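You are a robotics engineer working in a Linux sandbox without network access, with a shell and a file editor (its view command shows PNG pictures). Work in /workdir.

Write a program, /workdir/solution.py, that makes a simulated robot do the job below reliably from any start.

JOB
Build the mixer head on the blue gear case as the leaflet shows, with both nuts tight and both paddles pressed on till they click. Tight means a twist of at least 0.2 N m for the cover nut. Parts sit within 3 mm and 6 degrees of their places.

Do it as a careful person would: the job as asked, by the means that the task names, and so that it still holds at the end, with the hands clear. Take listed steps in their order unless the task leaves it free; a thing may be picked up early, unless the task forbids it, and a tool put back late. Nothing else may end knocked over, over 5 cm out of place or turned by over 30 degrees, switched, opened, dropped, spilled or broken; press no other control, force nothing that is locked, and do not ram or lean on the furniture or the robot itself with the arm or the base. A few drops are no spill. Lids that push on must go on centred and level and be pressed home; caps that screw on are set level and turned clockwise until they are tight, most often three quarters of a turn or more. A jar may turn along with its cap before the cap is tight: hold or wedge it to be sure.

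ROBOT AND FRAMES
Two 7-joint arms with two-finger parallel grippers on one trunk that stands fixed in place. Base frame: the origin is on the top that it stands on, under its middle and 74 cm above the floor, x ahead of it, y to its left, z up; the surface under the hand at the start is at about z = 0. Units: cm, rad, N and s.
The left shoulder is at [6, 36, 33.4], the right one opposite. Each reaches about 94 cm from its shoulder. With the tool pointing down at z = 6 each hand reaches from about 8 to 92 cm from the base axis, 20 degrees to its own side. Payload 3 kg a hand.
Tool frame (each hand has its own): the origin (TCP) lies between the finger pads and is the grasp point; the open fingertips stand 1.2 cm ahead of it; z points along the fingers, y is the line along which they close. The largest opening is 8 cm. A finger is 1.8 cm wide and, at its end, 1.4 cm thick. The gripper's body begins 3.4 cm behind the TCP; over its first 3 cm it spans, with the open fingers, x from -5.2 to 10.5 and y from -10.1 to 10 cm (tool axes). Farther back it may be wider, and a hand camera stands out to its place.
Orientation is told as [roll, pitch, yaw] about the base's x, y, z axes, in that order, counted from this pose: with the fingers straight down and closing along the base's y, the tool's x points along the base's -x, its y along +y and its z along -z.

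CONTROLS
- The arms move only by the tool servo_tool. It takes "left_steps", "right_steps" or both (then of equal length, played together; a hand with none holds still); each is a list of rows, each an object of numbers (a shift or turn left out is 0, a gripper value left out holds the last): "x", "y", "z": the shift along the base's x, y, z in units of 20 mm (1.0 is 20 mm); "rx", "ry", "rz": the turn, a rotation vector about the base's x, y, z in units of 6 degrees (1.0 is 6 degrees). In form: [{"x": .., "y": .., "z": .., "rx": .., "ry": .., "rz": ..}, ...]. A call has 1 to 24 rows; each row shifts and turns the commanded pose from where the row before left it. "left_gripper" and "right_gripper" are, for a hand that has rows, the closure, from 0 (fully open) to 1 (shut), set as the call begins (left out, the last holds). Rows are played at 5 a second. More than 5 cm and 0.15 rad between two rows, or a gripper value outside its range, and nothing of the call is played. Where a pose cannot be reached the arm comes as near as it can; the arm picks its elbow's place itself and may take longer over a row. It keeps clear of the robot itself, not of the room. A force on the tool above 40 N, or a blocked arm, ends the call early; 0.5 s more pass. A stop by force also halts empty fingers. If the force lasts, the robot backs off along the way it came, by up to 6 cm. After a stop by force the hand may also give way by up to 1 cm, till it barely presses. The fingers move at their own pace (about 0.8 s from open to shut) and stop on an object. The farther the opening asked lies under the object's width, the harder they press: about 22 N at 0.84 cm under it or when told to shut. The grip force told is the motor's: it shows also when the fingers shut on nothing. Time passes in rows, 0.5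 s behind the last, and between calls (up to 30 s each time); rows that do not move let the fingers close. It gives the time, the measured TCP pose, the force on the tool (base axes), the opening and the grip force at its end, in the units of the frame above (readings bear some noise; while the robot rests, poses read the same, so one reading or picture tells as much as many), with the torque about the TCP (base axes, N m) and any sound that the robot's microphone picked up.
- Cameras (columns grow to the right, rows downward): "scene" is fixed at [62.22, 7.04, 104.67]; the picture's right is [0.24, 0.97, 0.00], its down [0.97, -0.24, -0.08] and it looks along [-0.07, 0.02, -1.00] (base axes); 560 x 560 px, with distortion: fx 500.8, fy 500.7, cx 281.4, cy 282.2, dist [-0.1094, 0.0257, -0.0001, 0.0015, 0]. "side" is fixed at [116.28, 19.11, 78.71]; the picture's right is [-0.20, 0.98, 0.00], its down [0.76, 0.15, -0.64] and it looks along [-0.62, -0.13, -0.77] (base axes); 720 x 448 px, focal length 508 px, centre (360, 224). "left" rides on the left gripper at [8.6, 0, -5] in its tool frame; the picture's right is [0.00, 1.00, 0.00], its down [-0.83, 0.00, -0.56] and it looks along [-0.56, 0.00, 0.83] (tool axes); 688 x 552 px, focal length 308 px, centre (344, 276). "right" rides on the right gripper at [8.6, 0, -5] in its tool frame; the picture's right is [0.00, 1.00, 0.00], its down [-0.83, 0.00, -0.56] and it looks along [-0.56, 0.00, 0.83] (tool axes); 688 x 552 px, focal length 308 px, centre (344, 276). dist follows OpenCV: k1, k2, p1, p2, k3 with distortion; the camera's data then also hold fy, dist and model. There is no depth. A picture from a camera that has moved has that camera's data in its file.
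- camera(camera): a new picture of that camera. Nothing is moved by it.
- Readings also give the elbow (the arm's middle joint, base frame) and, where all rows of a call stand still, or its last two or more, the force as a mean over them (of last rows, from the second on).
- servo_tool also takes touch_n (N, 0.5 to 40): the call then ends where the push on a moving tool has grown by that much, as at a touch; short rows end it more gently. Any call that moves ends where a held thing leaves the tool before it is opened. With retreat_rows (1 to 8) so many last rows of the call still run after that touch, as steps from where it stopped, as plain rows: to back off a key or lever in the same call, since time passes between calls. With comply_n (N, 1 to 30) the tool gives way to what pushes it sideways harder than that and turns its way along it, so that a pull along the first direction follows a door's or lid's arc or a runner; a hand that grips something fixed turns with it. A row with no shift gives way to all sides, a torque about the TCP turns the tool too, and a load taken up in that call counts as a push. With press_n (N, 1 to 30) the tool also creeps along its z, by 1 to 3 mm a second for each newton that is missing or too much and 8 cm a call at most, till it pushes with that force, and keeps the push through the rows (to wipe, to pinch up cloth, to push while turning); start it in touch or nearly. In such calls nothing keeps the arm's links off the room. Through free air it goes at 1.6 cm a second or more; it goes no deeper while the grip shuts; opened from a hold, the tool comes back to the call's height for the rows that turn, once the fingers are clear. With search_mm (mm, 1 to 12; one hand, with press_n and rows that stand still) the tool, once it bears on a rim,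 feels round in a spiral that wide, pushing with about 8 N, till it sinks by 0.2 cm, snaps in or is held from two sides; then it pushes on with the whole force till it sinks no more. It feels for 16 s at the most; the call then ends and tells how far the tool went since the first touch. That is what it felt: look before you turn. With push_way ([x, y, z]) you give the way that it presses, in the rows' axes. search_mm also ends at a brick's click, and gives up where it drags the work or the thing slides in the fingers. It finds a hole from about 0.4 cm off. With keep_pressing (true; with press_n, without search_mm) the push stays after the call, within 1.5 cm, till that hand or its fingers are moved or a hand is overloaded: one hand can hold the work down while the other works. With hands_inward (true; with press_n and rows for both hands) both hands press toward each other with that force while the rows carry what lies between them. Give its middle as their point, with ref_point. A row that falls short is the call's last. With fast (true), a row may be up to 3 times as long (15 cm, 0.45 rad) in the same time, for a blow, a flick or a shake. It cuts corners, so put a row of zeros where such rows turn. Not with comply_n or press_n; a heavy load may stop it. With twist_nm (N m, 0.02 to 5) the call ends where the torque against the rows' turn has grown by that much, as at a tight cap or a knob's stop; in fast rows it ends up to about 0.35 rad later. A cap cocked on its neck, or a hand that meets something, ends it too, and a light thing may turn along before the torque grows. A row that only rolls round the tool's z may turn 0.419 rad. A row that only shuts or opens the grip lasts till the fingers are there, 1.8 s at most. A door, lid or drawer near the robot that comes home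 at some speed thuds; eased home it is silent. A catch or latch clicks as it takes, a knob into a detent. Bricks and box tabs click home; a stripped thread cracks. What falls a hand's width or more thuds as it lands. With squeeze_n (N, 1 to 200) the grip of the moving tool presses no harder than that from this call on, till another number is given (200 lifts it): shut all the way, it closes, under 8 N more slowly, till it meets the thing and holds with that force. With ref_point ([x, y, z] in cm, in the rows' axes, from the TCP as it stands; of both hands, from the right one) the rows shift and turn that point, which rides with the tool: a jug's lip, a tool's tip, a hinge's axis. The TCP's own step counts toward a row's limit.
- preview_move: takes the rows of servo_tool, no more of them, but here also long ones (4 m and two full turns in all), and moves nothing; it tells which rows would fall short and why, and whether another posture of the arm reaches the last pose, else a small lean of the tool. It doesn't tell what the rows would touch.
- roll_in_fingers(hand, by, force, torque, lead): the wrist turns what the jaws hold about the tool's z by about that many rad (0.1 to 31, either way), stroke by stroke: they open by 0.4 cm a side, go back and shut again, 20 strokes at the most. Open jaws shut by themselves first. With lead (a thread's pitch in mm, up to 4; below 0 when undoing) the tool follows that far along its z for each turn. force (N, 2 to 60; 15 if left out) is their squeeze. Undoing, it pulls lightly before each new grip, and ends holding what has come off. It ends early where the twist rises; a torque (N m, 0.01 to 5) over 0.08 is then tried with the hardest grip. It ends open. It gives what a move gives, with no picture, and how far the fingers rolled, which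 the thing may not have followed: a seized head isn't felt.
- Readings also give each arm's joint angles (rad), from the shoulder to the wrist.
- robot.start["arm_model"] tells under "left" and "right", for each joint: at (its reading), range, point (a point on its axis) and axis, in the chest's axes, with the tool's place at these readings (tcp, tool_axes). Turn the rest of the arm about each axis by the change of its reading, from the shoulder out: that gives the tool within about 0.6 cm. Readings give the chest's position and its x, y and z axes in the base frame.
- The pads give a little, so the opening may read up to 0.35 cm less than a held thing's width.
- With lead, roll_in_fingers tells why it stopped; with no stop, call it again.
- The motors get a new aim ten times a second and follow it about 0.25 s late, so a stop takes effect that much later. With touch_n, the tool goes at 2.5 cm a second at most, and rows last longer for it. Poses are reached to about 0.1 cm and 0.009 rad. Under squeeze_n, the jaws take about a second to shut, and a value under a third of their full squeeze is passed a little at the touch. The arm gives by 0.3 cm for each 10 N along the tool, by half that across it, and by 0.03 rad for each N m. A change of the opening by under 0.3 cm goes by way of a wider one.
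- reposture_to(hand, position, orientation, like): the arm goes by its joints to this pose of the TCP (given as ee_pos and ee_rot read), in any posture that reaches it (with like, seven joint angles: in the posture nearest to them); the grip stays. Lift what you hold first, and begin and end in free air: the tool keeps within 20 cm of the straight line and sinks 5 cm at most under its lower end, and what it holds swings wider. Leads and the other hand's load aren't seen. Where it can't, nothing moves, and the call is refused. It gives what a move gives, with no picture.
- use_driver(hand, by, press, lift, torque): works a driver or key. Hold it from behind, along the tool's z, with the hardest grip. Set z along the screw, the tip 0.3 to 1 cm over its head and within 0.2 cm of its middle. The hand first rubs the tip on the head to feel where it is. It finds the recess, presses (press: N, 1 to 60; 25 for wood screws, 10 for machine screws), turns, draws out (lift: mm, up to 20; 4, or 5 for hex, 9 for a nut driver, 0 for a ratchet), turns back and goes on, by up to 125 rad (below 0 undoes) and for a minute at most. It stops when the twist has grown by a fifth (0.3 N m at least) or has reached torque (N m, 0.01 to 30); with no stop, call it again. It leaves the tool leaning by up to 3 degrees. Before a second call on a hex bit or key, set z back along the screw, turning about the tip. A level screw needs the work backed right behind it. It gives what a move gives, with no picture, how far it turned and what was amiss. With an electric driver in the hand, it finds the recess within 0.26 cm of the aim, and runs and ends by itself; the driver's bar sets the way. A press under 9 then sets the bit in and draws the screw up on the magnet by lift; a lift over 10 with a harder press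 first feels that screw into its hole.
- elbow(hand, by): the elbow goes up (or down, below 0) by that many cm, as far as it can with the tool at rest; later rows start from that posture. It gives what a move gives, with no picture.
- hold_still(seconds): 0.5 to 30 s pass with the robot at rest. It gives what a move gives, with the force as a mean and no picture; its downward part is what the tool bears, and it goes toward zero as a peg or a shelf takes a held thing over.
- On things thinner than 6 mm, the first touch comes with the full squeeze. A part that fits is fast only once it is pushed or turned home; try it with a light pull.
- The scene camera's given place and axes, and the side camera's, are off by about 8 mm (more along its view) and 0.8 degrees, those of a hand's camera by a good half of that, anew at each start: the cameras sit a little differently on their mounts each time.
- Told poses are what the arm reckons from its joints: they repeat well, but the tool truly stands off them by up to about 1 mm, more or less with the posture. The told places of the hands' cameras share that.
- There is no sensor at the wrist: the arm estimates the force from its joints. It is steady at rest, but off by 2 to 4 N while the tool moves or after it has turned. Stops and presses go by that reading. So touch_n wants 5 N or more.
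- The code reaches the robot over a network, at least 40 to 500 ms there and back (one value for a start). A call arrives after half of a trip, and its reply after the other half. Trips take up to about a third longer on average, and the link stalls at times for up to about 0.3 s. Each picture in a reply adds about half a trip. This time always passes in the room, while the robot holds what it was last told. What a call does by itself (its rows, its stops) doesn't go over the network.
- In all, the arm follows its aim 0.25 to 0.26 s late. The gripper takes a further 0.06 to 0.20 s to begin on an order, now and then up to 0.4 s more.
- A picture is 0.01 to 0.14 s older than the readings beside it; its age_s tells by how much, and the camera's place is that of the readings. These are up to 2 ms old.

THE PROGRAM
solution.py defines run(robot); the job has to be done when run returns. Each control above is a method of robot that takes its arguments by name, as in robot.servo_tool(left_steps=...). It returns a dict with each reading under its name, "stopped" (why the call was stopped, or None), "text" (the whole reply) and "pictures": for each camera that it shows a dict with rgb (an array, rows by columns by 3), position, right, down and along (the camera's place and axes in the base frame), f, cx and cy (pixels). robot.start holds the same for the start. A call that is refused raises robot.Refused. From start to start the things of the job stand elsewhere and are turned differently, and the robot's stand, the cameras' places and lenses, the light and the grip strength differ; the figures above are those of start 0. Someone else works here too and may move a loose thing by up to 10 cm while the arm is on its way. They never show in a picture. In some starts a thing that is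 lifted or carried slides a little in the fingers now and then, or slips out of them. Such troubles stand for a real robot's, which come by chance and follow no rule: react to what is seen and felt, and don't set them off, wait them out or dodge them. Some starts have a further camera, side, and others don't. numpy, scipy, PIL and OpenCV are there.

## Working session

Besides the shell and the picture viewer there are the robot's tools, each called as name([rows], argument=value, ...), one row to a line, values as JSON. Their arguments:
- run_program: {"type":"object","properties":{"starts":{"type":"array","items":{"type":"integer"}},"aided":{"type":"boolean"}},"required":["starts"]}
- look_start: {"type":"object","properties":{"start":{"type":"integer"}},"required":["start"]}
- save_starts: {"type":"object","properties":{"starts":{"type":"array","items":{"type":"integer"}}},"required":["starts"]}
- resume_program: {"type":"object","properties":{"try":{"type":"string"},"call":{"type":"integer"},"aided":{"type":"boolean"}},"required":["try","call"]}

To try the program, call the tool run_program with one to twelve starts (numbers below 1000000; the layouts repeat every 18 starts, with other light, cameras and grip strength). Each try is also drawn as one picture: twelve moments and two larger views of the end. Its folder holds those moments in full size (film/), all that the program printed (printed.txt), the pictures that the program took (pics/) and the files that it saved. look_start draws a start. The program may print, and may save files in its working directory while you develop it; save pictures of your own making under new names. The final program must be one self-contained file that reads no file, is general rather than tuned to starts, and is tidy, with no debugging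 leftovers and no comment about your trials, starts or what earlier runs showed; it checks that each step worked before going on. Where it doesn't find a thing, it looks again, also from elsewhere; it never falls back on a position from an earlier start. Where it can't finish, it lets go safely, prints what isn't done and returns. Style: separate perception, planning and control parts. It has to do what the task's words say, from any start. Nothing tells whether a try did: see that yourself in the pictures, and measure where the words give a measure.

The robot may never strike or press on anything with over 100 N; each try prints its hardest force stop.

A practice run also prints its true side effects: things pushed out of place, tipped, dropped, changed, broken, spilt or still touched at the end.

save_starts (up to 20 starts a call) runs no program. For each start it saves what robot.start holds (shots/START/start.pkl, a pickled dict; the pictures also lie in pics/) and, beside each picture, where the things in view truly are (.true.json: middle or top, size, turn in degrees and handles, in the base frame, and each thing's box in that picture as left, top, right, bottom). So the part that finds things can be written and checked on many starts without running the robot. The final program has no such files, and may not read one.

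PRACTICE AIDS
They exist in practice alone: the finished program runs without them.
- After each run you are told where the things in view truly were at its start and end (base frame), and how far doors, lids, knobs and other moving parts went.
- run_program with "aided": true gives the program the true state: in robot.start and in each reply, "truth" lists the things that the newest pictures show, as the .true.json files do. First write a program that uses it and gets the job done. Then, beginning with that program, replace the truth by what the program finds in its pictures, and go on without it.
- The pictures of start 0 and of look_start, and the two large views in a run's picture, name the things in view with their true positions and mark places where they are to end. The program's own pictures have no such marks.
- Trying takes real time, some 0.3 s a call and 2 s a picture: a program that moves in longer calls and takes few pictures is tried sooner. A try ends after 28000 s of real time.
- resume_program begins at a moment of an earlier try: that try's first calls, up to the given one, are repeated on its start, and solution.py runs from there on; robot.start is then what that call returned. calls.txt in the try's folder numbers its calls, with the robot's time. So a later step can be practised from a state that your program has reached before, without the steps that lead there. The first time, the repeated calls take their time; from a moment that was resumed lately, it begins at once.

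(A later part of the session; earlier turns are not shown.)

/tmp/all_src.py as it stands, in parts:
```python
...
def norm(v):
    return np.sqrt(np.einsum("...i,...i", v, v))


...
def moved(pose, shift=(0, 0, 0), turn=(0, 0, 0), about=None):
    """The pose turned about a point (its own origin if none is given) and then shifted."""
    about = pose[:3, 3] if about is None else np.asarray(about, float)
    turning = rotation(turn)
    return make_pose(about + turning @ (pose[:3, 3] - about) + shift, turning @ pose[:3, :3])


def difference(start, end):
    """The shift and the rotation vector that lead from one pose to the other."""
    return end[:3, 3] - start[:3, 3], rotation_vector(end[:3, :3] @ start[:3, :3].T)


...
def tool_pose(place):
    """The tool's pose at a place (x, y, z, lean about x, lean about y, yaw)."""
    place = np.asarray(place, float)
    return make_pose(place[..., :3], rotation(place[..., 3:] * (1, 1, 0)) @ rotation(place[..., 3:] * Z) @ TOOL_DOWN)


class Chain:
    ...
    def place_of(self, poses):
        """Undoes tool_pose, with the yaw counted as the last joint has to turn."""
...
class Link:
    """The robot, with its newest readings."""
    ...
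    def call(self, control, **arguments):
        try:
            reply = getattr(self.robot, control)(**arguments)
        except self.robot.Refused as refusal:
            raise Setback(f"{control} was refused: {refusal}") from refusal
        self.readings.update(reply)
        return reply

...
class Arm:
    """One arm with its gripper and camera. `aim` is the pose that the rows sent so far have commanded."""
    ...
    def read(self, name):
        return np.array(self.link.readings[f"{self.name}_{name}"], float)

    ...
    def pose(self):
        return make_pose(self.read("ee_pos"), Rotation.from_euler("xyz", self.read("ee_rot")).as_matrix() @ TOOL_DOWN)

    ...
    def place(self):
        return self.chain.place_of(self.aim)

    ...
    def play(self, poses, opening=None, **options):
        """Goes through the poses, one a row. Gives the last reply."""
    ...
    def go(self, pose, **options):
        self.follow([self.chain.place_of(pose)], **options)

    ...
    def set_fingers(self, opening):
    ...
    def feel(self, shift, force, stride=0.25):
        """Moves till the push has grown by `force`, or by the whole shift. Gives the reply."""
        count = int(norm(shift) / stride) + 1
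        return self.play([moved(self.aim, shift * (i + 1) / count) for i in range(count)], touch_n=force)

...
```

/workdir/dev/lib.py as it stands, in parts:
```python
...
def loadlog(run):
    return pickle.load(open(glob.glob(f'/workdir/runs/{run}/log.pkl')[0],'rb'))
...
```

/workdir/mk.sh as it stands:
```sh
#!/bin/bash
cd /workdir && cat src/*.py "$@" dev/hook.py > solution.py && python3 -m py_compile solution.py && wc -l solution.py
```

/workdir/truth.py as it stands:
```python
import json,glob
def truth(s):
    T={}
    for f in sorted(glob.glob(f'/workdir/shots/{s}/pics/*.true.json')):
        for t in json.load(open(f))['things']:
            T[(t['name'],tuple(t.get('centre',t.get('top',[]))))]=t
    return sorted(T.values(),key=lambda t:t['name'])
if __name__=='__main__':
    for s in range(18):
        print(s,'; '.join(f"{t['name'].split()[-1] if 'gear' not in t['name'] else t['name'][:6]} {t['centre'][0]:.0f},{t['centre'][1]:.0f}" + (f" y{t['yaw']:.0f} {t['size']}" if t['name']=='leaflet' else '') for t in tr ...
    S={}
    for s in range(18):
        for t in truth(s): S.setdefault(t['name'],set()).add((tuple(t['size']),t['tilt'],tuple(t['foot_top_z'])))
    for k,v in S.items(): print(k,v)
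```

View /workdir/runs/010_start0/film.png

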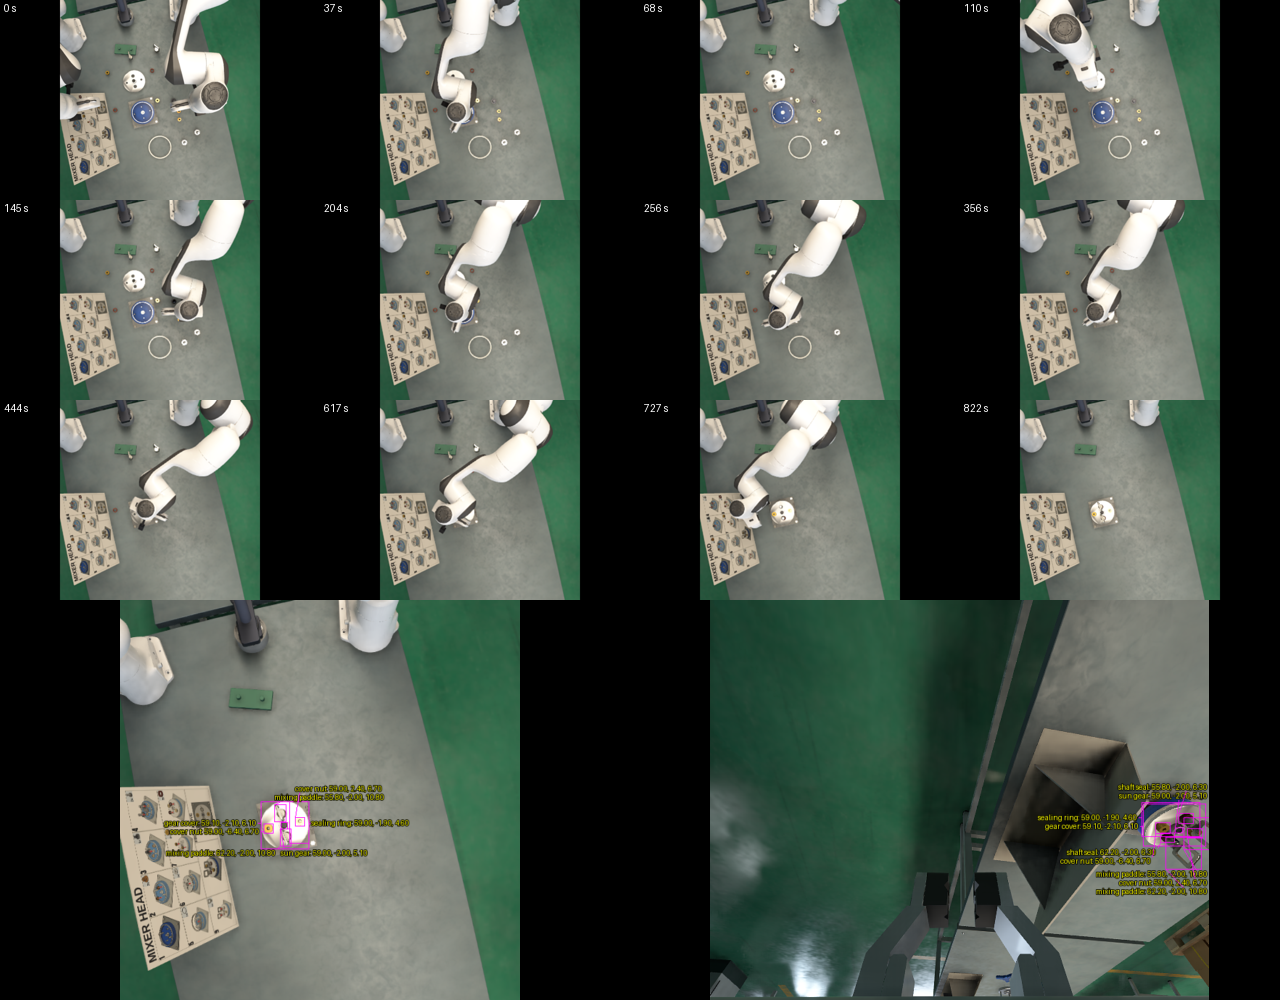

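```bash
cd /workdir && cat > dev/n1.py <<'EOF'
exec(open('/workdir/dev/lib.py').read())
for r in sys.argv[1:]:
    L=loadlog(r); print('==',r); prev=None; acc=0; out=[]
    for i,e in enumerate(L['log']):
        if 'screw_down' not in e['where'] and not (prev is not None and e['pictures']): continue
        rd=e['readings']
        if e['pictures']:
            h=list(e['pictures'])[0]
            n=[t for t in e['truth'] if t['name']=='cover nut']
            key=[k for k in n[0] if 'mid' in k or 'cent' in k][0] if n else None
            n=sorted(n,key=lambda t:norm(np.array(t[key])[:2]-rd[h+'_ee_pos'][:2]))
            if not n: continue
            y=[v for k,v in n[0].items() if 'turn' in k or 'yaw' in k][0]
            print('#%d'%(i+1),' | '.join(out),'  => hand %.0f nut %s'%(acc,None if prev is None else (prev-y)%360)); out=[]; acc=0
            prev=y if 'screw_down' in e['where'] else None
        elif 'twist_nm' in e['args']:
            h='left' if 'left_steps' in e['args'] else 'right'
            t=-sum(s['rz'] for s in e['args'][h+'_steps'])*6; acc+=t
            out.append('%.0f %.2f%s g%.0f'%(t,rd[h+'_moment'][2],'*' if rd['stopped'] else '',rd[h+'_grip_force']))
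EOF
python3 dev/n1.py 010_start0 010_start7 010_start9 010_start11; grep -h "SETBACK\|40 N\|PREVIEW\|heard" runs/010_start*/printed.txt | cut -c1-200
```

```text
== 010_start0
#264 139 0.14 g22   => hand 139 nut None
#269 281 0.43 g22   => hand 281 nut 280.0
#274 281 0.60 g22   => hand 281 nut 279.0
#279 281 0.52 g22   => hand 281 nut 281.0
#284 281 0.38 g22   => hand 281 nut 273.0
#289 281 0.55 g22   => hand 281 nut 280.0
#295 259 0.39 g22 | 22 0.00 g22   => hand 281 nut 281.0
#303 113 0.30 g22 | 57 0.22 g21 | 57 0.03 g22 | 53 -0.05 g22   => hand 281 nut 278.0
#312 57 0.12 g22 | 57 0.18 g22 | 57 0.25 g22 | 57 0.08 g22 | 52 0.12 g23   => hand 281 nut 82.0
#321 57 0.17 g22 | 57 0.20 g22 | 57 0.19 g22 | 57 0.05 g22 | 52 0.12 g22   => hand 281 nut 2.0
#330 57 0.27 g22 | 57 0.22 g22 | 57 0.18 g22 | 57 0.05 g22 | 52 0.06 g22   => hand 281 nut 2.0
#337 57 0.20* g23   => hand 57 nut 0.0
#355 145 0.19 g22   => hand 145 nut None
#360 281 0.40 g22   => hand 281 nut 278.0
#365 281 0.36 g22   => hand 281 nut 281.0
#370 281 0.44 g22   => hand 281 nut 277.0
#375 281 0.42 g22   => hand 281 nut 278.0
#380 281 0.34 g22   => hand 281 nut 281.0
#385 281 0.44 g22   => hand 281 nut 277.0
#394 57 0.09 g22 | 57 0.14 g22 | 57 0.15 g22 | 57 0.00 g22 | 52 0.06 g22   => hand 281 nut 281.0
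#402 57 0.11 g22 | 57 0.12* g22   => hand 115 nut 71.0
== 010_start7
#266 142 -0.34 g46   => hand 142 nut None
#271 281 -0.39 g45   => hand 281 nut 282.0
#276 281 -0.54 g45   => hand 281 nut 281.0
#281 281 -0.56 g45   => hand 281 nut 282.0
#286 281 -0.41 g45   => hand 281 nut 281.0
#291 281 -0.44 g45   => hand 281 nut 281.0
#296 281 -0.60 g44   => hand 281 nut 281.0
#301 281 -0.25 g45   => hand 281 nut 282.0
#309 70 -0.05 g45 | 57 -0.18* g45   => hand 128 nut 70.0
#327 160 -0.54 g45   => hand 160 nut None
#332 281 -0.44 g44   => hand 281 nut 281.0
#337 281 -0.54 g45   => hand 281 nut 281.0
#342 281 -0.37 g45   => hand 281 nut 281.0
#347 281 -0.45 g45   => hand 281 nut 281.0
#352 281 -0.20 g45   => hand 281 nut 282.0
#357 281 -0.30 g45   => hand 281 nut 278.0
#363 225 -0.14 g45 | 56 -0.21 g45   => hand 281 nut 281.0
#372 57 0.34 g46 | 57 0.23 g45 | 57 0.11 g45 | 57 0.06 g45 | 52 0.18 g46   => hand 281 nut 60.0
#379 57 -0.24* g45   => hand 57 nut 0.0
== 010_start9
#255 270 0.06 g20   => hand 270 nut None
#260 281 -0.05 g20   => hand 281 nut 278.0
#265 281 0.14 g20   => hand 281 nut 279.0
#270 281 -0.07 g20   => hand 281 nut 280.0
#275 281 -0.08 g20   => hand 281 nut 283.0
#280 281 0.04 g20   => hand 281 nut 279.0
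#286 271 0.15 g20 | 10 -0.11 g20   => hand 281 nut 281.0
#295 57 0.01 g20 | 57 0.05 g20 | 57 0.10 g19 | 57 0.11 g20 | 52 0.16 g20   => hand 281 nut 224.0
#302 57 0.17* g20   => hand 57 nut 1.0
#323 7 -0.02 g20   => hand 7 nut None
#328 281 -0.24 g20   => hand 281 nut 279.0
#333 281 -0.05 g20   => hand 281 nut 280.0
#338 281 -0.19 g20   => hand 281 nut 279.0
#343 281 -0.10 g20   => hand 281 nut 279.0
#348 281 -0.29 g20   => hand 281 nut 276.0
#353 281 -0.10 g20   => hand 281 nut 274.0
#359 236 -0.14 g20 | 45 -0.16 g20   => hand 281 nut 277.0
#368 57 0.11 g20 | 57 0.05 g20 | 57 -0.24 g20 | 57 0.16 g20 | 52 -0.07 g20   => hand 281 nut 220.0
#376 57 -0.06 g20 | 57 0.06* g20   => hand 115 nut 1.0
== 010_start11
#292 153 -0.05 g34   => hand 153 nut None
#297 281 0.16 g34   => hand 281 nut 268.0
#302 281 -0.09 g34   => hand 281 nut 262.0
#307 281 0.01 g34   => hand 281 nut 267.0
#312 281 -0.19 g34   => hand 281 nut 277.0
#317 281 0.05 g34   => hand 281 nut 270.0
#322 281 -0.12 g34   => hand 281 nut 269.0
#328 260 -0.05 g34 | 21 0.00 g34   => hand 281 nut 273.0
#337 57 -0.14 g34 | 57 -0.02 g34 | 57 0.04* g34   => hand 172 nut 134.0
#373 137 0.23 g34   => hand 137 nut None
#378 281 -0.30 g34   => hand 281 nut 264.0
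#383 281 0.04 g34   => hand 281 nut 269.0
#388 281 0.11 g34   => hand 281 nut 262.0
#393 281 -0.15 g34   => hand 281 nut 262.0
#398 281 -0.18 g34   => hand 281 nut 268.0
#403 281 -0.33 g34   => hand 281 nut 260.0
#411 114 0.02 g34 | 57 0.19 g34 | 57 -0.20 g34 | 52 0.02 g33   => hand 281 nut 275.0
#420 57 -0.15 g34 | 57 -0.05 g34 | 57 0.32 g34 | 57 -0.09 g34 | 52 0.14 g34   => hand 281 nut 183.0
#427 57 0.06* g34   => hand 57 nut 0.0
#198 298s SETBACK there is no room to put the sealing ring down
   #454 STOP None ['heard: snap']
   #477 STOP None ['heard: snap']
   #479 STOP None ['heard: snap']
   #502 STOP None ['heard: snap']
#98 144s SETBACK the bronze bush isn't where it was
   #218 STOP stopped in row 5 (right hand): the force on the tool passed its limit at 40 N (the readings are from after the stop); the commanded pose is now the measured one []
   #431 STOP None ['heard: snap']
   #451 STOP None ['heard: snap']
   #447 STOP None ['heard: snap']
```

```bash
cd /workdir && grep -h "torque grew" runs/010_start*/printed.txt | cut -c1-120; sed -n 293,304p runs/010_start9/calls.txt | cut -c1-200; grep -A12 -B12 "#218 STOP" runs/010_start7/printed.txt | cut -c1-160; grep -B4 -A4 "SETBACK" runs/010_start7/printed.txt | cut -c1-160
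cat > dev/e8.py <<'EOF'


def run(robot):
    link = Link(robot)
    arm = min([Arm(link, n) for n in ("left", "right")], key=lambda a: a.pose[2, 3])
    home = arm.aim.copy()
    def trial(closed, nm, turn=0.6, count=12):
        arm.set_fingers(2.85)
        arm.play(tool_pose(np.linspace(arm.place, arm.chain.place_of(home), 6)[1:]))
        if closed: arm.set_fingers(0)
        m0 = arm.read("moment")[2]; y0 = arm.chain.place_of(arm.pose)[5]; s = arm.aim
        r = arm.play([moved(s, turn=-turn * (i + 1) / count * Z) for i in range(count)], twist_nm=nm)
        if r["stopped"]: arm.aim = arm.pose
        print("RES closed" if closed else "RES open", nm, bool(r["stopped"]), "turned %.3f" % (y0 - arm.chain.place_of(arm.pose)[5]), m0, arm.read("moment")[2])
    for nm in (0.02, 0.04, 0.07, 0.1, 0.15, 0.2): trial(False, nm)
    for nm in (0.1, 0.15, 0.2, 0.25, 0.3, 0.35, 0.4, 0.45, 0.5, 0.6): trial(True, nm)
    arm.set_fingers(2.85)
    arm.play(tool_pose(np.linspace(arm.place, arm.chain.place_of(home), 6)[1:]))
    arm.set_fingers(0)
    for tq in (0.25, 0.35, 0.6):
        r = link.call("roll_in_fingers", hand=arm.name, by=1.0, force=60, torque=tq, lead=1.25)
        print("RES", r["text"][:420].split("clock")[0], arm.opening, arm.read("ee_rot"))
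EOF
./mk.sh dev/e8.py
```

```text
   #332 STOP stopped in row 10 (left hand): the torque grew by the amount asked; the commanded pose is now the measured 
   #397 STOP stopped in row 10 (left hand): the torque grew by the amount asked; the commanded pose is now the measured 
   #332 STOP stopped in row 6 (right hand): the torque grew by the amount asked; the commanded pose is now the measured 
   #422 STOP stopped in row 3 (right hand): the torque grew by the amount asked; the commanded pose is now the measured 
   #304 STOP stopped in row 3 (right hand): the torque grew by the amount asked; the commanded pose is now the measured 
   #374 STOP stopped in row 3 (right hand): the torque grew by the amount asked; the commanded pose is now the measured 
   #297 STOP stopped in row 11 (left hand): the torque grew by the amount asked; the commanded pose is now the measured 
   #371 STOP stopped in row 7 (right hand): the torque grew by the amount asked; the commanded pose is now the measured 
293 520.0 s servo_tool
294 523.2 s servo_tool
295 523.3 s camera
296 524.7 s servo_tool
297 529.4 s servo_tool
298 530.6 s servo_tool
299 531.5 s servo_tool
300 532.5 s servo_tool
301 534.2 s servo_tool
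302 534.3 s camera
303 535.0 s preview_move
304 540.0 s servo_tool
   #199 STOP stopped in row 12 (right hand): the force on the tool changed by as much as was asked; the commanded pose now lies on the row's line, as far along 
#199 306s lower 0.02 [-0.03  0.04] [-1.1  0.   0.3]
#202 310s released [ 0.12 -0.31 -0.08]
#203 310s FITTED planet gear True [-0.    0.    0.08] [-0.   -0.   -0.01] 0.5
#203 310s PLAN sealing ring [17.72 11.08  0.4 ] right yaw 3.53 lean 0.00 cost 5.9 None
#207 318s seen sealing ring [17.68 11.23  0.  ] moved [-0.04  0.15  0.  ] score 0.72
#209 319s seen sealing ring [17.57 11.26  0.  ] moved [-0.11  0.03  0.  ] score 0.56
#211 323s grip 0.54 44.7 off (array([-0.04,  0.04, -0.05]), array([0.  , 0.  , 0.01]))
#212 323s held [ 0.06 -6.28  1.42] [ 0.08 -6.37  1.4 ] 0.62
#216 330s hold [-0.03 -0.06 -0.  ] 0.23 [ 0.1  -0.    0.29] [-0.01 -0.05  0.  ] 0.47
#216 330s case [ 0.01 -0.   -0.02] 0.25 lag [ 0.01  0.05 -0.02]
#217 332s hover lag [ 0.02  0.09 -0.02] [ 0.  0. -0.]
   #218 STOP stopped in row 5 (right hand): the force on the tool passed its limit at 40 N (the readings are from after the stop); the commanded pose is now the
#218 333s lower 0.04 [0.01 0.1 ] [1.  1.2 0. ]
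#221 337s released [-0.02  0.06 -0.31]
#222 337s FITTED sealing ring True [-0.    0.    0.45] [-0.01 -0.    0.  ] 0.44
#222 337s PLAN gear cover [68.53 11.12  1.12] right yaw 2.55 lean 0.00 cost 3.6 None
#225 341s seen gear cover [68.47 11.23  0.  ] moved [-0.07  0.12  0.  ] score 0.69
#227 342s seen gear cover [68.53 11.21  0.  ] moved [ 0.07 -0.02  0.  ] score 0.49
#229 346s grip 2.75 45.0 off (array([0.03, 0.03, 0.  ]), array([ 0., -0., -0.]))
#230 346s held [-0.   0.   2.2] [-0.02 -0.08  2.2 ] 0.44
#234 352s hold [ 0.03  0.01 -0.  ] 0.3 [ 0.1   0.03 -0.13] [0.   0.   0.01] 0.66
#234 352s case [-0.04  0.06  0.  ] 0.72 lag [ 0.04 -0.03 -0.02]
#235 354s hover lag [0.02 0.01 0.06] [ 0.   -0.01 -0.  ]
   #237 STOP stopped in row 14 (right hand): the force on the tool changed by as much as was asked; the commanded pose now lies on the row's line, as far along 
#84 105s PLAN bronze bush [34.57  8.71  0.76] left yaw 3.34 lean 0.00 cost 3.8 None
#87 134s seen bronze bush [34.59  8.73  0.  ] moved [0.02 0.01 0.  ] score 0.86
#89 136s seen bronze bush [34.34  8.6   0.  ] moved [-0.25 -0.13  0.  ] score 0.01
#98 144s SETBACK the bronze bush isn't where it was
#98 144s PLAN bronze bush [37.65 16.48  0.76] left yaw 1.18 lean 0.00 cost 4.0 None
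#102 154s seen bronze bush [37.66 16.41  0.  ] moved [ 0.01 -0.07  0.  ] score 0.84
#104 156s seen bronze bush [37.69 16.46  0.  ] moved [0.04 0.04 0.  ] score 0.79
#106 160s grip 1.29 45.7 off (array([ 0.09, -0.04,  0.1 ]), array([-0., -0., -0.]))
2002 solution.py
```

resume_program(try="010_start9", call=295, aided=true)

```text
start 9: the program ran to its end; ended at 648 s after 64 calls; force stops 0; side effects: none; picture: runs/011_start9/film.png
truly, at the start (base frame, cm): sun gear middle [40.5, 15.8, 1.8], turned 47.0 degrees; bronze bush middle [35.1, -6.4, 0.8], turned 144.0 degrees; planet gear middle [36.0, -0.6, 2.8], turned -93.0 degrees; shaft seal middle [50.6, 13.5, 0.5], turned -145.0 degrees; bronze bush middle [20.7, -11.9, 0.8], turned 86.0 degrees; planet gear middle [35.5, -13.3, 2.8], turned 72.0 degrees; shaft seal middle [57.3, -10.4, 0.5], turned 118.0 degrees; sealing ring middle [16.7, 11.5, 0.4], turned 90.0 degrees; gear cover middle [68.5, 4.3, 1.1], turned -178.0 degrees; cover nut middle [76.7, -14.4, 0.9], turned 102.0 degrees; mixing paddle middle [86.4, 22.1, 3.6], turned 29.0 degrees; cover nut middle [48.4, -11.5, 0.9], turned -105.0 degrees; mixing paddle middle [65.1, -6.7, 3.6], turned -179.0 degrees; leaflet middle [47.7, 32.3, 13.3], turned -2.0 degrees; paddle holder middle [84.3, 13.0, 1.2], turned -35.0 degrees
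truly, at the end (base frame, cm): sun gear middle [51.0, 2.0, 5.1], turned -1.0 degrees; bronze bush middle [54.2, 2.0, 3.8], turned 80.0 degrees; planet gear middle [54.2, 2.0, 6.1], turned -79.0 degrees; shaft seal middle [50.6, 13.5, 0.5], turned -145.0 degrees; bronze bush middle [47.8, 2.0, 3.8], turned 75.0 degrees; planet gear middle [47.9, 2.0, 6.1], turned 102.0 degrees; shaft seal middle [57.3, -10.4, 0.5], turned 118.0 degrees; sealing ring middle [51.0, 2.0, 4.6], turned 66.0 degrees; gear cover middle [51.0, 2.0, 6.1], turned 180.0 degrees; cover nut middle [76.7, -14.4, 0.9], turned 102.0 degrees; mixing paddle middle [86.4, 22.1, 3.6], turned 29.0 degrees; cover nut middle [51.0, -2.4, 6.7], turned -123.0 degrees; mixing paddle middle [65.1, -6.7, 3.6], turned -179.0 degrees; leaflet middle [47.7, 32.3, 13.3], turned -2.0 degrees; paddle holder middle [84.3, 13.0, 1.2], turned -35.0 degrees
   #3 STOP stopped in row 2 (left hand): the torque grew by the amount asked; the commanded pose is now the measured one []
RES open 0.02 True turned 0.009 -0.12 -0.01
   #6 STOP stopped in row 2 (left hand): the torque grew by the amount asked; the commanded pose is now the measured one []
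RES open 0.04 True turned 0.021 -0.01 0.09
RES open 0.07 False turned 0.600 0.16 -0.14
   #12 STOP stopped in row 6 (left hand): the torque grew by the amount asked; the commanded pose is now the measured one []
RES open 0.1 True turned 0.201 -0.18 0.07
   #15 STOP stopped in row 8 (left hand): the torque grew by the amount asked; the commanded pose is now the measured one []
RES open 0.15 True turned 0.334 0.04 0.13
RES open 0.2 False turned 0.601 0.07 0.01
   #22 STOP stopped in row 4 (left hand): the torque grew by the amount asked; the commanded pose is now the measured one []
RES closed 0.1 True turned 0.133 -0.07 -0.01
   #26 STOP stopped in row 4 (left hand): the torque grew by the amount asked; the commanded pose is now the measured one []
RES closed 0.15 True turned 0.155 -0.01 -0.07
   #30 STOP stopped in row 6 (left hand): the torque grew by the amount asked; the commanded pose is now the measured one []
RES closed 0.2 True turned 0.213 0.04 -0.13
   #34 STOP stopped in row 3 (left hand): the torque grew by the amount asked; the commanded pose is now the measured one []
RES closed 0.25 True turned 0.085 -0.25 0.14
RES closed 0.3 False turned 0.591 0.22 0.1
RES closed 0.35 False turned 0.599 0.05 0.17
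RES closed 0.4 False turned 0.589 0.01 0.31
RES closed 0.45 False turned 0.584 -0.19 0.35
RES closed 0.5 False turned 0.597 0.03 0.25
RES closed 0.6 False turned 0.593 0.02 0.17
RES  3.56 [ 0.   -0.   -0.01]
RES  3.56 [ 0.   -0.   -1.01]
RES  3.56 [ 0.   -0.   -2.01]
calls 64 pics 0 clock 647.5 real 128 in calls 128
```

```bash
cd /workdir && cat > /tmp/a.py <<'EOF'
exec(open('/workdir/dev/lib.py').read())
L=loadlog('011_start9')
for e in L['log'][-4:]: print(e['readings']['text'][:1500]); print('---')
EOF
python3 /tmp/a.py | grep -v "^right_\|^chest"; cat dev/e5.py dev/e6.py | head -70
```

```text
clock: 625.5
left_ee_pos: [50.93, -2.53, 7.68]
left_ee_rot: [0.002, 0.002, 0.993]
left_contact_force: [-0.3, 3.9, -0.4]
left_mean force: [0.58, 3.16, 0.35]
left_moment: [-0.13, 0.04, -0.21]
left_gripper_width: 2.28
left_grip_force: 20.4
left_joint angles: [0.901, 0.538, -0.187, 2.051, 0.18, 0.571, 1.58]
left_elbow: [21.61, 18.79, 56.39]
left joints allow a turn about the tool's z of: [5.934, -1.047]
---
clock: 633.4
left_ee_pos: [50.79, -2.63, 7.71]
left_ee_rot: [0.0, -0.004, -0.005]
left_contact_force: [-1.5, -4.5, 0.5]
left_mean force: [-0.77, -3.77, 0.42]
left_moment: [0.35, -0.01, 0.19]
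left_gripper_width: 3.56
left_grip_force: 0.1
left_joint angles: [0.665, 0.525, 0.045, 2.059, -0.047, 0.555, 0.74]
left_elbow: [23.89, 21.5, 56.59]
fingers rolled: 0.995
strokes: 1
---
clock: 641.1
left_ee_pos: [50.91, -2.26, 7.74]
left_ee_rot: [0.002, -0.003, -1.007]
left_contact_force: [1.4, -2.1, 2.4]
left_mean force: [1.16, -2.1, 2.72]
left_moment: [0.43, 0.3, 0.08]
left_gripper_width: 3.56
left_grip_force: 0.0
left_joint angles: [0.461, 0.538, 0.237, 2.061, -0.23, 0.564, -0.145]
left_elbow: [25.8, 23.98, 56.49]
fingers rolled: 0.995
strokes: 1
---
clock: 647.5
left_ee_pos: [51.1, -2.2, 7.73]
left_ee_rot: [0.002, -0.002, -2.01]
left_contact_force: [-0.5, -4.4, 2.2]
left_mean force: [-0.35, -4.07, 2.67]
left_moment: [0.74, 0.21, 0.19]
left_gripper_width: 3.56
left_grip_force: 0.1
left_joint angles: [0.267, 0.578, 0.429, 2.044, -0.41, 0.6, -1.033]
left_elbow: [27.81, 26.51, 55.81]
fingers rolled: 0.995
strokes: 1
---
def run(robot):
    b=B(robot)
    gears=[(SUN,C@upright(0,0,3.3)),(PLANET,C@upright(3.2,0,3.3,TURN/32)),(PLANET,C@upright(-3.2,0,3.3,TURN/32)),(COVER,C@upright(0,0,5)),(RING,C@upright(0,0,4.2))]
    try:
        H=b.pick('nut',NUT,upright(54.22,7.61),1.9,-TURN/4,2.3)
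        H,g=b.hover('nut',NUT,H,C@upright(0,4.4,5.84),1.0,1.4,C,True,gears)
        b.rel([0,0,-1.5],step=.1,touch_n=7,tag='touch'); b.truth('cover nut',g[:3,3])
        b.rel([0,0,-.15])
        for i in range(10):
            q=b.last['left_joint angles'][6]; a=min(q+3.4,5.4)
            o=b.rel([0,0,-.125*a/TURN],w=[0,0,-a],turn=.3,twist_nm=.35,tag='turn'); b.truth('cover nut',g[:3,3])
            if o['stopped']:
                for k in range(4): b.rel(w=[0,0,-.1],turn=.05,tag='more'); b.truth('cover nut',g[:3,3])
            b.rel(grip=2.8,hold=1,tag='open' if o['stopped'] else '')
            if o['stopped']: break
            b.rel(w=[0,0,a],turn=.41); b.rel(grip=0,tag='grip')
        b.rel(w=[0,0,-.1],turn=.05,tag='free');b.rel(w=[0,0,.1],turn=.05,tag='free back')
        o=b.call('roll_in_fingers','roll',hand='left',by=1.,force=20,torque=.3,lead=1.25); b.truth('cover nut',g[:3,3]); b.cmd=b.T
        b.rel([0,0,5]); b.view('after'); b.rel(w=[0,0,-.5-b.last['left_joint angles'][6]],turn=.4)
        H=b.pick('seal',SEAL,upright(36.07,8.47),1.35,0,2.5)
        H,g=b.hover('seal',SEAL,H,C@upright(3.2,0,5.84),0,3.3,C,True,gears)
        for k in range(9): b.rel([0,0,-.4],step=.15,tag='down')
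        b.truth('shaft seal',g[:3,3])
        b.rel(grip=3.3,hold=2,tag='open'); b.rel([0,0,5],tag='up'); b.view('after'); b.rel(); b.truth('shaft seal',g[:3,3])
        H=b.pick('paddle',PADDLE,upright(24.62,13.81,0,np.radians(37)),6.9,np.radians(37),.6)
        H,g=b.hover('paddle',PADDLE,H,C@upright(3.2,0,6.8,TURN/32),TURN/32,2.4,C,False,gears,19)
        for k in range(10):
            o=b.rel([0,0,-.3],step=.15,tag='down')
            if k%2: b.truth('mixing paddle',g[:3,3])
            if o['left_contact_force'][2]>28: break
        b.view('pressed')
        for k in range(3): b.rel([0,0,.35],step=.15,tag='pull')
        b.truth('mixing paddle',g[:3,3])
        b.rel(grip=2,hold=2,tag='open'); b.rel([0,0,5],tag='up'); b.view('after'); b.rel(); b.truth('mixing paddle',g[:3,3])
    finally: pickle.dump(b.D,open('data.pkl','wb')); print(' '*2500)
def run(robot):
    b=B(robot)
    g=C@upright(0,4.4,5.84)
    try:
        b.rel([0,0,-.1]); n=0
        for i in range(12):
            a=4.8
            o=b.rel([0,0,-.125*a/TURN],w=[0,0,-a],turn=.3,tag='turn'); b.truth('cover nut',g[:3,3]); m=o['left_moment'][2]; print(o['left_joint angles'])
            if i>5: b.rel(tag='still')
            o=b.rel(grip=2.8,hold=1,tag='open')
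            if m-o['left_moment'][2]>.15: n+=1
            if n==2: break
            o=b.rel(w=[0,0,a],turn=.41); b.rel(grip=0,tag='grip'); print(o['left_joint angles'])
        b.rel(w=[0,0,3],turn=.41); b.rel(w=[0,0,-.2],turn=.05,tag='free'); b.rel(grip=0,tag='grip')
        for k in range(5): b.rel(w=[0,0,-.03],turn=.01,tag='more')
        b.truth('cover nut',g[:3,3])
        b.rel(grip=2.8,hold=1,tag='open');b.rel(w=[0,0,-.1],turn=.02,tag='free');b.rel(grip=0,tag='grip')
        b.rel(w=[0,0,-.4],turn=.02,twist_nm=.28,tag='twist');b.rel(grip=2.8,hold=1,tag='open')
        o=b.call('roll_in_fingers','roll',hand='left',by=1.,force=20,torque=.3,lead=1.25); b.truth('cover nut',g[:3,3]); print(o['text'][-400:])
        o=b.call('roll_in_fingers','roll',hand='left',by=1.,force=60,torque=.8,lead=1.25); b.truth('cover nut',g[:3,3]); print(o['text'][-400:])
        b.rel([0,0,5]); b.view('after')
    finally: pickle.dump(b.D,open('data.pkl','wb')); print(' '*2500)
```

```bash
cd /workdir && cat > dev/e8.py <<'EOF'


def run(robot):
    link = Link(robot)
    arm = min([Arm(link, n) for n in ("left", "right")], key=lambda a: a.pose[2, 3])
    home = arm.aim.copy()
    def many(n):
        o = [arm.read("moment")[2]]; y = [arm.read("ee_rot")[2]]
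        for _ in range(n): link.call("hold_still", seconds=0.5); o.append(arm.read("moment")[2]); y.append(arm.read("ee_rot")[2])
        return "%s mean %.3f sd %.3f yaw %s" % (np.array(o[:6]), np.mean(o), np.std(o), (1000 * (np.array(y)[[0, 1, 2, -1]] - arm.place[5])).round())
    def back():
        arm.set_fingers(2.85)
        arm.play(tool_pose(np.linspace(arm.place, arm.chain.place_of(home), 6)[1:]))
    for rate in (0.05, 0.3):
        back(); arm.set_fingers(0); s = arm.aim; count = round(0.9 / rate)
        arm.play([moved(s, turn=-rate * (i + 1) * Z) for i in range(count)])
        print("slip", many(15))
        arm.set_fingers(2.85)
        print("open", many(15))
    back(); arm.set_fingers(0); arm.play([arm.aim] * 6)
    print(arm.read("mean force"), arm.read("ee_pos"))
    for i in range(9):
        arm.play([moved(arm.aim, 0.15 * Z)] * 4)
        print("pull", arm.read("mean force"), arm.read("ee_pos")[2], round(arm.aim[2, 3], 2), arm.opening)
    back()
EOF
./mk.sh dev/e8.py
```

```text
2005 solution.py
```

resume_program(try="010_start9", call=295, aided=true)

```text
start 9: the program ran to its end; ended at 629 s after 85 calls; force stops 0; side effects: mh nut1 is still touched; picture: runs/012_start9/film.png
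truly, at the start (base frame, cm): sun gear middle [40.5, 15.8, 1.8], turned 47.0 degrees; bronze bush middle [35.1, -6.4, 0.8], turned 144.0 degrees; planet gear middle [36.0, -0.6, 2.8], turned -93.0 degrees; shaft seal middle [50.6, 13.5, 0.5], turned -145.0 degrees; bronze bush middle [20.7, -11.9, 0.8], turned 86.0 degrees; planet gear middle [35.5, -13.3, 2.8], turned 72.0 degrees; shaft seal middle [57.3, -10.4, 0.5], turned 118.0 degrees; sealing ring middle [16.7, 11.5, 0.4], turned 90.0 degrees; gear cover middle [68.5, 4.3, 1.1], turned -178.0 degrees; cover nut middle [76.7, -14.4, 0.9], turned 102.0 degrees; mixing paddle middle [86.4, 22.1, 3.6], turned 29.0 degrees; cover nut middle [48.4, -11.5, 0.9], turned -105.0 degrees; mixing paddle middle [65.1, -6.7, 3.6], turned -179.0 degrees; leaflet middle [47.7, 32.3, 13.3], turned -2.0 degrees; paddle holder middle [84.3, 13.0, 1.2], turned -35.0 degrees
truly, at the end (base frame, cm): sun gear middle [51.0, 2.0, 5.1], turned -1.0 degrees; planet gear middle [54.2, 2.0, 6.1], turned -79.0 degrees; shaft seal middle [50.6, 13.5, 0.5], turned -145.0 degrees; planet gear middle [47.9, 2.0, 6.1], turned 102.0 degrees; shaft seal middle [57.3, -10.4, 0.5], turned 118.0 degrees; sealing ring middle [51.0, 2.0, 4.6], turned 66.0 degrees; gear cover middle [51.0, 2.0, 6.1], turned 180.0 degrees; cover nut middle [76.7, -14.4, 0.9], turned 102.0 degrees; mixing paddle middle [86.4, 22.1, 3.6], turned 29.0 degrees; cover nut middle [51.0, -2.4, 6.7], turned -120.0 degrees; mixing paddle middle [65.1, -6.7, 3.6], turned -179.0 degrees; leaflet middle [47.7, 32.3, 13.3], turned -2.0 degrees; paddle holder middle [84.3, 13.0, 1.2], turned -35.0 degrees
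slip [ 0.11  0.    0.11 -0.01 -0.05 -0.04] mean -0.027 sd 0.063 yaw [ 0. -2. -2. -3.]
open [0.03 0.02 0.03 0.03 0.02 0.01] mean -0.004 sd 0.028 yaw [-3. -3. -3. -3.]
slip [0.08 0.09 0.1  0.06 0.05 0.01] mean 0.015 sd 0.060 yaw [5. 5. 4. 2.]
open [0.   0.03 0.03 0.01 0.02 0.01] mean 0.004 sd 0.017 yaw [2. 2. 2. 2.]
[-2.7   9.82 -2.98] [50.93 -2.57  7.72]
pull [-1.52  6.96 -6.14] 7.72 7.85 2.26
pull [ -2.18   4.72 -11.3 ] 7.72 8.0 2.26
pull [ -1.81   4.21 -14.14] 7.72 8.15 2.26
pull [  0.24   1.99 -18.3 ] 7.76 8.3 2.26
pull [  0.13   6.68 -18.01] 8.01 8.45 2.26
pull [  0.05   9.43 -17.36] 8.26 8.6 2.24
pull [ -1.79  11.16 -17.29] 8.31 8.75 2.24
pull [ -0.56   7.94 -15.73] 8.48 8.9 2.24
   #83 STOP stopped in row 4 (left hand): the held thing left the tool; the commanded pose is now the measured one []
pull [ -1.17   8.7  -10.05] 9.31 9.31 0.0
calls 85 pics 0 clock 629.1 real 113 in calls 113
```

```bash
cd /workdir && cat > dev/e8.py <<'EOF'


def run(robot):
    link = Link(robot)
    arm = min([Arm(link, n) for n in ("left", "right")], key=lambda a: a.pose[2, 3])
    home = arm.aim.copy()
    def angle():
        T = link.call("camera", camera=arm.name)["truth"]
        n = [t for t in T if t["name"] == "cover nut"]; key = [k for k in n[0] if "mid" in k or "cent" in k][0]
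        n = min(n, key=lambda t: norm(np.array(t[key])[:2] - arm.pose[:2, 3]))
        return [v for k, v in n.items() if "turn" in k or "yaw" in k][0]
    def back():
        arm.set_fingers(2.85)
        arm.play(tool_pose(np.linspace(arm.place, arm.chain.place_of(home), 8)[1:]))
        turn(0.3, 0.1)
    def turn(by, rate, **k):
        s = arm.aim
        r = arm.play([moved(s, turn=-rate * (i + 1) * Z) for i in range(round(by / rate))], **k)
        if r["stopped"]: arm.aim = arm.pose
        return bool(r["stopped"]), round(difference(s, arm.pose)[1][2], 3)
    print(angle())
    for sq in (3, 3, 6, 10, 15, 20, 20, 30, 200, 200):
        back(); arm.play([arm.aim] * 8, 0, squeeze_n=sq)
        turn(1.6, 0.1); g = arm.read("grip_force"); m = arm.read("moment")[2]
        print("RES squeeze", sq, g, m, angle())
    for closed, nm in [(0, .05), (0, .05), (0, .1), (0, .1), (1, .3), (1, .35), (1, .4), (1, .45), (1, .5), (1, .55), (1, .6), (1, .7)]:
        back()
        if closed: arm.play([arm.aim] * 5, 0)
        print("RES trig", closed, nm, turn(0.6, 0.05, twist_nm=nm))
    print("RES", angle(), " " * 2500)
EOF
./mk.sh dev/e8.py
```

```text
2010 solution.py
```

resume_program(try="010_start7", call=301, aided=true)

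```text
start 7: the program ran to its end; ended at 687 s after 118 calls; force stops 1, the hardest at 40 N; side effects: mh nut1 is still touched; picture: runs/013_start7/film.png
truly, at the start (base frame, cm): sun gear middle [48.4, -14.4, 1.8], turned -168.0 degrees; bronze bush middle [34.4, 8.7, 0.8], turned 21.0 degrees; planet gear middle [44.0, -25.4, 2.8], turned -43.0 degrees; shaft seal middle [68.1, -22.0, 0.5], turned 55.0 degrees; bronze bush middle [42.1, 14.9, 0.8], turned 66.0 degrees; planet gear middle [32.1, -4.9, 2.8], turned 11.0 degrees; shaft seal middle [60.7, -15.7, 0.5], turned 8.0 degrees; sealing ring middle [17.6, 11.0, 0.4], turned -48.0 degrees; gear cover middle [68.4, 11.1, 1.1], turned 128.0 degrees; cover nut middle [52.8, -8.8, 0.9], turned -168.0 degrees; mixing paddle middle [55.0, -15.9, 3.6], turned -116.0 degrees; cover nut middle [68.0, -1.8, 0.9], turned -32.0 degrees; mixing paddle middle [77.9, -15.5, 3.6], turned -29.0 degrees; leaflet middle [54.9, 33.4, 13.3], turned 0.0 degrees
truly, at the end (base frame, cm): sun gear middle [51.0, 2.0, 5.1], turned 180.0 degrees; bronze bush middle [54.2, 2.0, 3.8], turned -45.0 degrees; planet gear middle [47.8, 2.0, 6.1], turned -56.0 degrees; shaft seal middle [68.1, -22.0, 0.5], turned 55.0 degrees; bronze bush middle [47.8, 2.0, 3.8], turned -14.0 degrees; planet gear middle [54.2, 2.0, 6.1], turned -11.0 degrees; shaft seal middle [60.7, -15.7, 0.5], turned 8.0 degrees; sealing ring middle [51.0, 2.0, 4.6], turned -92.0 degrees; gear cover middle [51.1, 1.9, 6.1], turned 180.0 degrees; cover nut middle [52.8, -8.8, 0.9], turned -168.0 degrees; mixing paddle middle [55.0, -15.9, 3.6], turned -116.0 degrees; cover nut middle [51.0, 6.4, 6.7], turned -2.0 degrees; mixing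 paddle middle [77.9, -15.5, 3.6], turned -29.0 degrees; leaflet middle [54.9, 33.4, 13.3], turned 0.0 degrees; paddle holder middle [86.0, 0.0, 1.2], turned 0.0 degrees
                                                                                                                                                                                                                                                                                                                                                                                                                                                                                                                                                                                                                                                                                                                                                                                                                                                                                                                                                                                                                                                                                                                                                                                                                                                                                                                                                                                                                                                                                                                                                                                                                                                                                                                                                                                                                                                                                                                                                                                                                                                                                                                                                                                                                                                                                                                      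                                                                                                                                                                                                                         
calls 118 pics 12 clock 686.5 real 221 in calls 220
```

```bash
cd /workdir && grep -v STOP runs/013_start7/printed.txt | cut -c1-150
```

```text
76.0
RES squeeze 3 5.5 0.07 26.0
RES squeeze 3 4.7 -0.09 23.0
RES squeeze 6 5.2 -0.07 21.0
RES squeeze 10 9.8 -0.13 19.0
RES squeeze 15 13.1 -0.14 17.0
RES squeeze 20 16.2 -0.02 16.0
RES squeeze 20 17.3 -0.04 15.0
RES squeeze 30 25.9 -0.01 12.0
RES squeeze 200 44.9 0.08 4.0
RES squeeze 200 44.9 0.28 3.0
RES trig 0 0.05 (True, np.float64(-0.113))
RES trig 0 0.05 (True, np.float64(0.002))
RES trig 0 0.1 (True, np.float64(-0.154))
RES trig 0 0.1 (True, np.float64(-0.023))
RES trig 1 0.3 (True, np.float64(-0.414))
RES trig 1 0.35 (True, np.float64(-0.028))
RES trig 1 0.4 (True, np.float64(-0.426))
RES trig 1 0.45 (True, np.float64(-0.074))
RES trig 1 0.5 (False, np.float64(-0.579))
RES trig 1 0.55 (False, np.float64(-0.586))
RES trig 1 0.6 (False, np.float64(-0.577))
RES trig 1 0.7 (False, np.float64(-0.577))
RES -2.0                                                                                                                                              
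calls 118 pics 12 clock 686.5 real 221 in calls 220
```

```bash
cd /workdir && cat > dev/e8.py <<'EOF'


def run(robot):
    link = Link(robot)
    arm = min([Arm(link, n) for n in ("left", "right")], key=lambda a: a.pose[2, 3])
    home = arm.aim.copy()
    def angle():
        T = link.call("camera", camera=arm.name)["truth"]
        n = [t for t in T if t["name"] == "cover nut"]; key = [k for k in n[0] if "mid" in k or "cent" in k][0]
        n = min(n, key=lambda t: norm(np.array(t[key])[:2] - arm.pose[:2, 3]))
        return [v for k, v in n.items() if "turn" in k or "yaw" in k][0]
    def back():
        arm.set_fingers(2.85)
        arm.play(tool_pose(np.linspace(arm.place, arm.chain.place_of(home), 10)[1:]), fast=True)
    def turn(by, rate, about=None, **k):
        s = arm.aim
        r = arm.play([moved(s, turn=-rate * (i + 1) * Z, about=about) for i in range(round(by / rate))], **k)
        if r["stopped"]: arm.aim = arm.pose
    def report(tag):
        print("RES", tag, angle(), arm.read("contact_force"), arm.read("moment")[2], arm.opening, arm.read("ee_pos"))
    def undo():
        arm.set_fingers(0); turn(-0.5, -0.1); print("RES   undone", angle()); back()
    arm.set_fingers(0); undo()
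    for rate, k in ((0.1, {}), (0.4, {}), (0.44, dict(fast=True))):
        arm.set_fingers(0); turn(2.4, rate, **k); report("rate %s" % rate); undo()
    turn(2.4, 0.3, opening=0); report("closing"); undo()
    for off in (0.6, -0.6, 1.05, -1.05):
        arm.play([moved(home, off * home[:3, 0])] * 2)
        arm.set_fingers(0); turn(1.6, 0.1, about=home[:3, 3]); report("x offset %s" % off); back(); undo()
    for off in (0.7,):
        arm.set_fingers(0); arm.play([moved(home, off * home[:3, 1])] * 2); turn(1.6, 0.1, about=home[:3, 3]); report("y offset %s" % off); back(); undo()
    arm.set_fingers(0); turn(1.0, 0.1); report("plain"); back()
    for opening, n in ((1.3, 15), (1.3, 22), (1.3, 30), (1.8, 30), (0.0, 30)):
        arm.go(moved(home, 1.6 * Z), stride=1); arm.set_fingers(opening); arm.feel(-0.9 * Z, 7, 0.15)
        arm.play([arm.aim] * 8, press_n=n); arm.aim = arm.pose; report("pressed")
        turn(1.0, 0.1, press_n=n); report("top %s %s" % (opening, n)); arm.aim = arm.pose
        arm.play([moved(arm.aim, 2 * Z)] * 3); arm.aim = arm.pose
    print("RES", angle(), " " * 2500)
EOF
./mk.sh dev/e8.py
```

```text
2018 solution.py
```

resume_program(try="010_start9", call=295, aided=true)

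```text
start 9: the program ran to its end; ended at 721 s after 139 calls; force stops 5, the hardest at 42 N; side effects: none; picture: runs/014_start9/film.png
truly, at the start (base frame, cm): sun gear middle [40.5, 15.8, 1.8], turned 47.0 degrees; bronze bush middle [35.1, -6.4, 0.8], turned 144.0 degrees; planet gear middle [36.0, -0.6, 2.8], turned -93.0 degrees; shaft seal middle [50.6, 13.5, 0.5], turned -145.0 degrees; bronze bush middle [20.7, -11.9, 0.8], turned 86.0 degrees; planet gear middle [35.5, -13.3, 2.8], turned 72.0 degrees; shaft seal middle [57.3, -10.4, 0.5], turned 118.0 degrees; sealing ring middle [16.7, 11.5, 0.4], turned 90.0 degrees; gear cover middle [68.5, 4.3, 1.1], turned -178.0 degrees; cover nut middle [76.7, -14.4, 0.9], turned 102.0 degrees; mixing paddle middle [86.4, 22.1, 3.6], turned 29.0 degrees; cover nut middle [48.4, -11.5, 0.9], turned -105.0 degrees; mixing paddle middle [65.1, -6.7, 3.6], turned -179.0 degrees; leaflet middle [47.7, 32.3, 13.3], turned -2.0 degrees; paddle holder middle [84.3, 13.0, 1.2], turned -35.0 degrees
truly, at the end (base frame, cm): sun gear middle [51.0, 2.0, 5.1], turned -1.0 degrees; planet gear middle [54.2, 2.0, 6.1], turned -79.0 degrees; shaft seal middle [50.6, 13.5, 0.5], turned -145.0 degrees; planet gear middle [47.9, 2.0, 6.1], turned 102.0 degrees; shaft seal middle [57.3, -10.4, 0.5], turned 118.0 degrees; sealing ring middle [51.0, 2.0, 4.6], turned 66.0 degrees; gear cover middle [51.0, 2.0, 6.1], turned 180.0 degrees; cover nut middle [76.7, -14.4, 0.9], turned 102.0 degrees; mixing paddle middle [86.4, 22.1, 3.6], turned 29.0 degrees; cover nut middle [51.0, -2.4, 6.7], turned -122.0 degrees; mixing paddle middle [65.1, -6.7, 3.6], turned -179.0 degrees; leaflet middle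 [47.7, 32.3, 13.3], turned -2.0 degrees; paddle holder middle [84.3, 13.0, 1.2], turned -35.0 degrees
                                                                                                                                                                                                                                                                                                                                                                                                                                                                                                                                                                                                                                                                                                                                                                                                                                                                                                                                                                                                                                                                                                                                                                                                                                                                                                                                                                                                                                                                                                                                                                                                                                                                                                                                                                                                                                                                                                                                                                                                                                                                                                                                                                                                                                                                                                                                                                                         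                                                                                                                                                      
calls 139 pics 31 clock 720.5 real 285 in calls 284
```

```bash
cd /workdir && cat runs/014_start9/printed.txt | cut -c1-150
```

```text
RES   undone -109.0
RES rate 0.1 -119.0 [1.1 3.6 0.2] 0.09 2.26 [51.06 -2.53  7.67]
RES   undone -92.0
RES rate 0.4 -120.0 [ 1.1  2.8 -1.1] 0.01 2.28 [51.07 -2.58  7.7 ]
RES   undone -114.0
RES rate 0.44 -120.0 [ 4.   3.9 -0.6] 0.06 2.28 [51.1  -2.53  7.69]
RES   undone -102.0
RES closing -120.0 [ 3.2  1.5 -1.5] 0.04 2.28 [51.07 -2.58  7.7 ]
RES   undone -114.0
   #40 STOP stopped in row 13 (left hand): the force on the tool passed its limit at 42 N (the readings are from after the stop); the commanded pose i
RES x offset 0.6 -116.0 [-5.4  4.6 -1.1] -0.01 0.0 [48.99 -2.2   7.65]
RES   undone -87.0
RES x offset -0.6 -120.0 [ 9.6 -4.5 -3. ] 0.21 2.22 [51.83 -2.93  7.77]
RES   undone -118.0
   #62 STOP stopped in row 7 (left hand): the held thing left the tool; the commanded pose is now the measured one []
RES x offset 1.05 -118.0 [-2.   4.1 -1.2] -0.04 0.0 [49.3  -3.48  7.81]
RES   undone -109.0
RES x offset -1.05 -120.0 [13.1 -3.8 -3.6] 0.03 1.82 [52.26 -3.23  7.65]
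RES   undone -111.0
RES y offset 0.7 -119.0 [-7.2 11.3  4.8] 0.65 2.2 [50.21 -1.85  7.74]
RES   undone -121.0
RES plain -121.0 [-5.4 14.9 -1.4] 0.15 2.26 [51.04 -2.39  7.48]
   #101 STOP stopped in row 7 (left hand): the force on the tool changed by as much as was asked; the commanded pose now lies on the row's line, as fa
RES pressed -121.0 [-1.4  2.5 14.4] -0.06 1.32 [51.23 -2.93  8.84]
   #104 STOP stopped in row 9 (left hand): the force on the tool passed its limit at 40 N (the readings are from after the stop); the commanded pose i
RES top 1.3 15 -121.0 [-1.6 -4.   2.2] 0.05 1.26 [50.96 -3.17  8.87]
   #109 STOP stopped in row 7 (left hand): the force on the tool changed by as much as was asked; the commanded pose now lies on the row's line, as fa
RES pressed -121.0 [-5.7  6.  22.2] -0.03 1.44 [51.07 -2.66  8.84]
RES top 1.3 22 -122.0 [-12.1  -3.5  23.2] 0.25 1.24 [50.76 -2.95  8.83]
   #117 STOP stopped in row 7 (left hand): the force on the tool changed by as much as was asked; the commanded pose now lies on the row's line, as fa
RES pressed -122.0 [-5.7  4.3 29.7] -0.23 1.48 [51.19 -2.68  8.83]
   #120 STOP stopped in row 3 (left hand): the force on the tool passed its limit at 40 N (the readings are from after the stop); the commanded pose i
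RES top 1.3 30 -122.0 [ 1.1 -1.8  3.4] -0.25 1.76 [51.21 -2.82  8.9 ]
   #125 STOP stopped in row 7 (left hand): the force on the tool changed by as much as was asked; the commanded pose now lies on the row's line, as fa
RES pressed -122.0 [-9.3  6.7 29.5] 0.02 1.76 [50.99 -2.62  8.79]
   #128 STOP stopped in row 10 (left hand): the force on the tool passed its limit at 40 N (the readings are from after the stop); the commanded pose 
RES top 1.8 30 -122.0 [ 1.2 -3.6 -0.5] -0.07 1.76 [50.7  -2.99  8.82]
   #133 STOP stopped in row 7 (left hand): the force on the tool changed by as much as was asked; the commanded pose now lies on the row's line, as fa
RES pressed -122.0 [-11.3   6.6  28.5] 0.13 0.0 [51.02 -2.64  8.85]
   #136 STOP stopped in row 2 (left hand): the force on the tool passed its limit at 40 N (the readings are from after the stop); the commanded pose i
RES top 0.0 30 -122.0 [-1.5  1.5  8.3] -0.02 0.0 [51.03 -2.66  8.84]
RES -122.0                                                                                                                                            
calls 139 pics 31 clock 720.5 real 285 in calls 284
```

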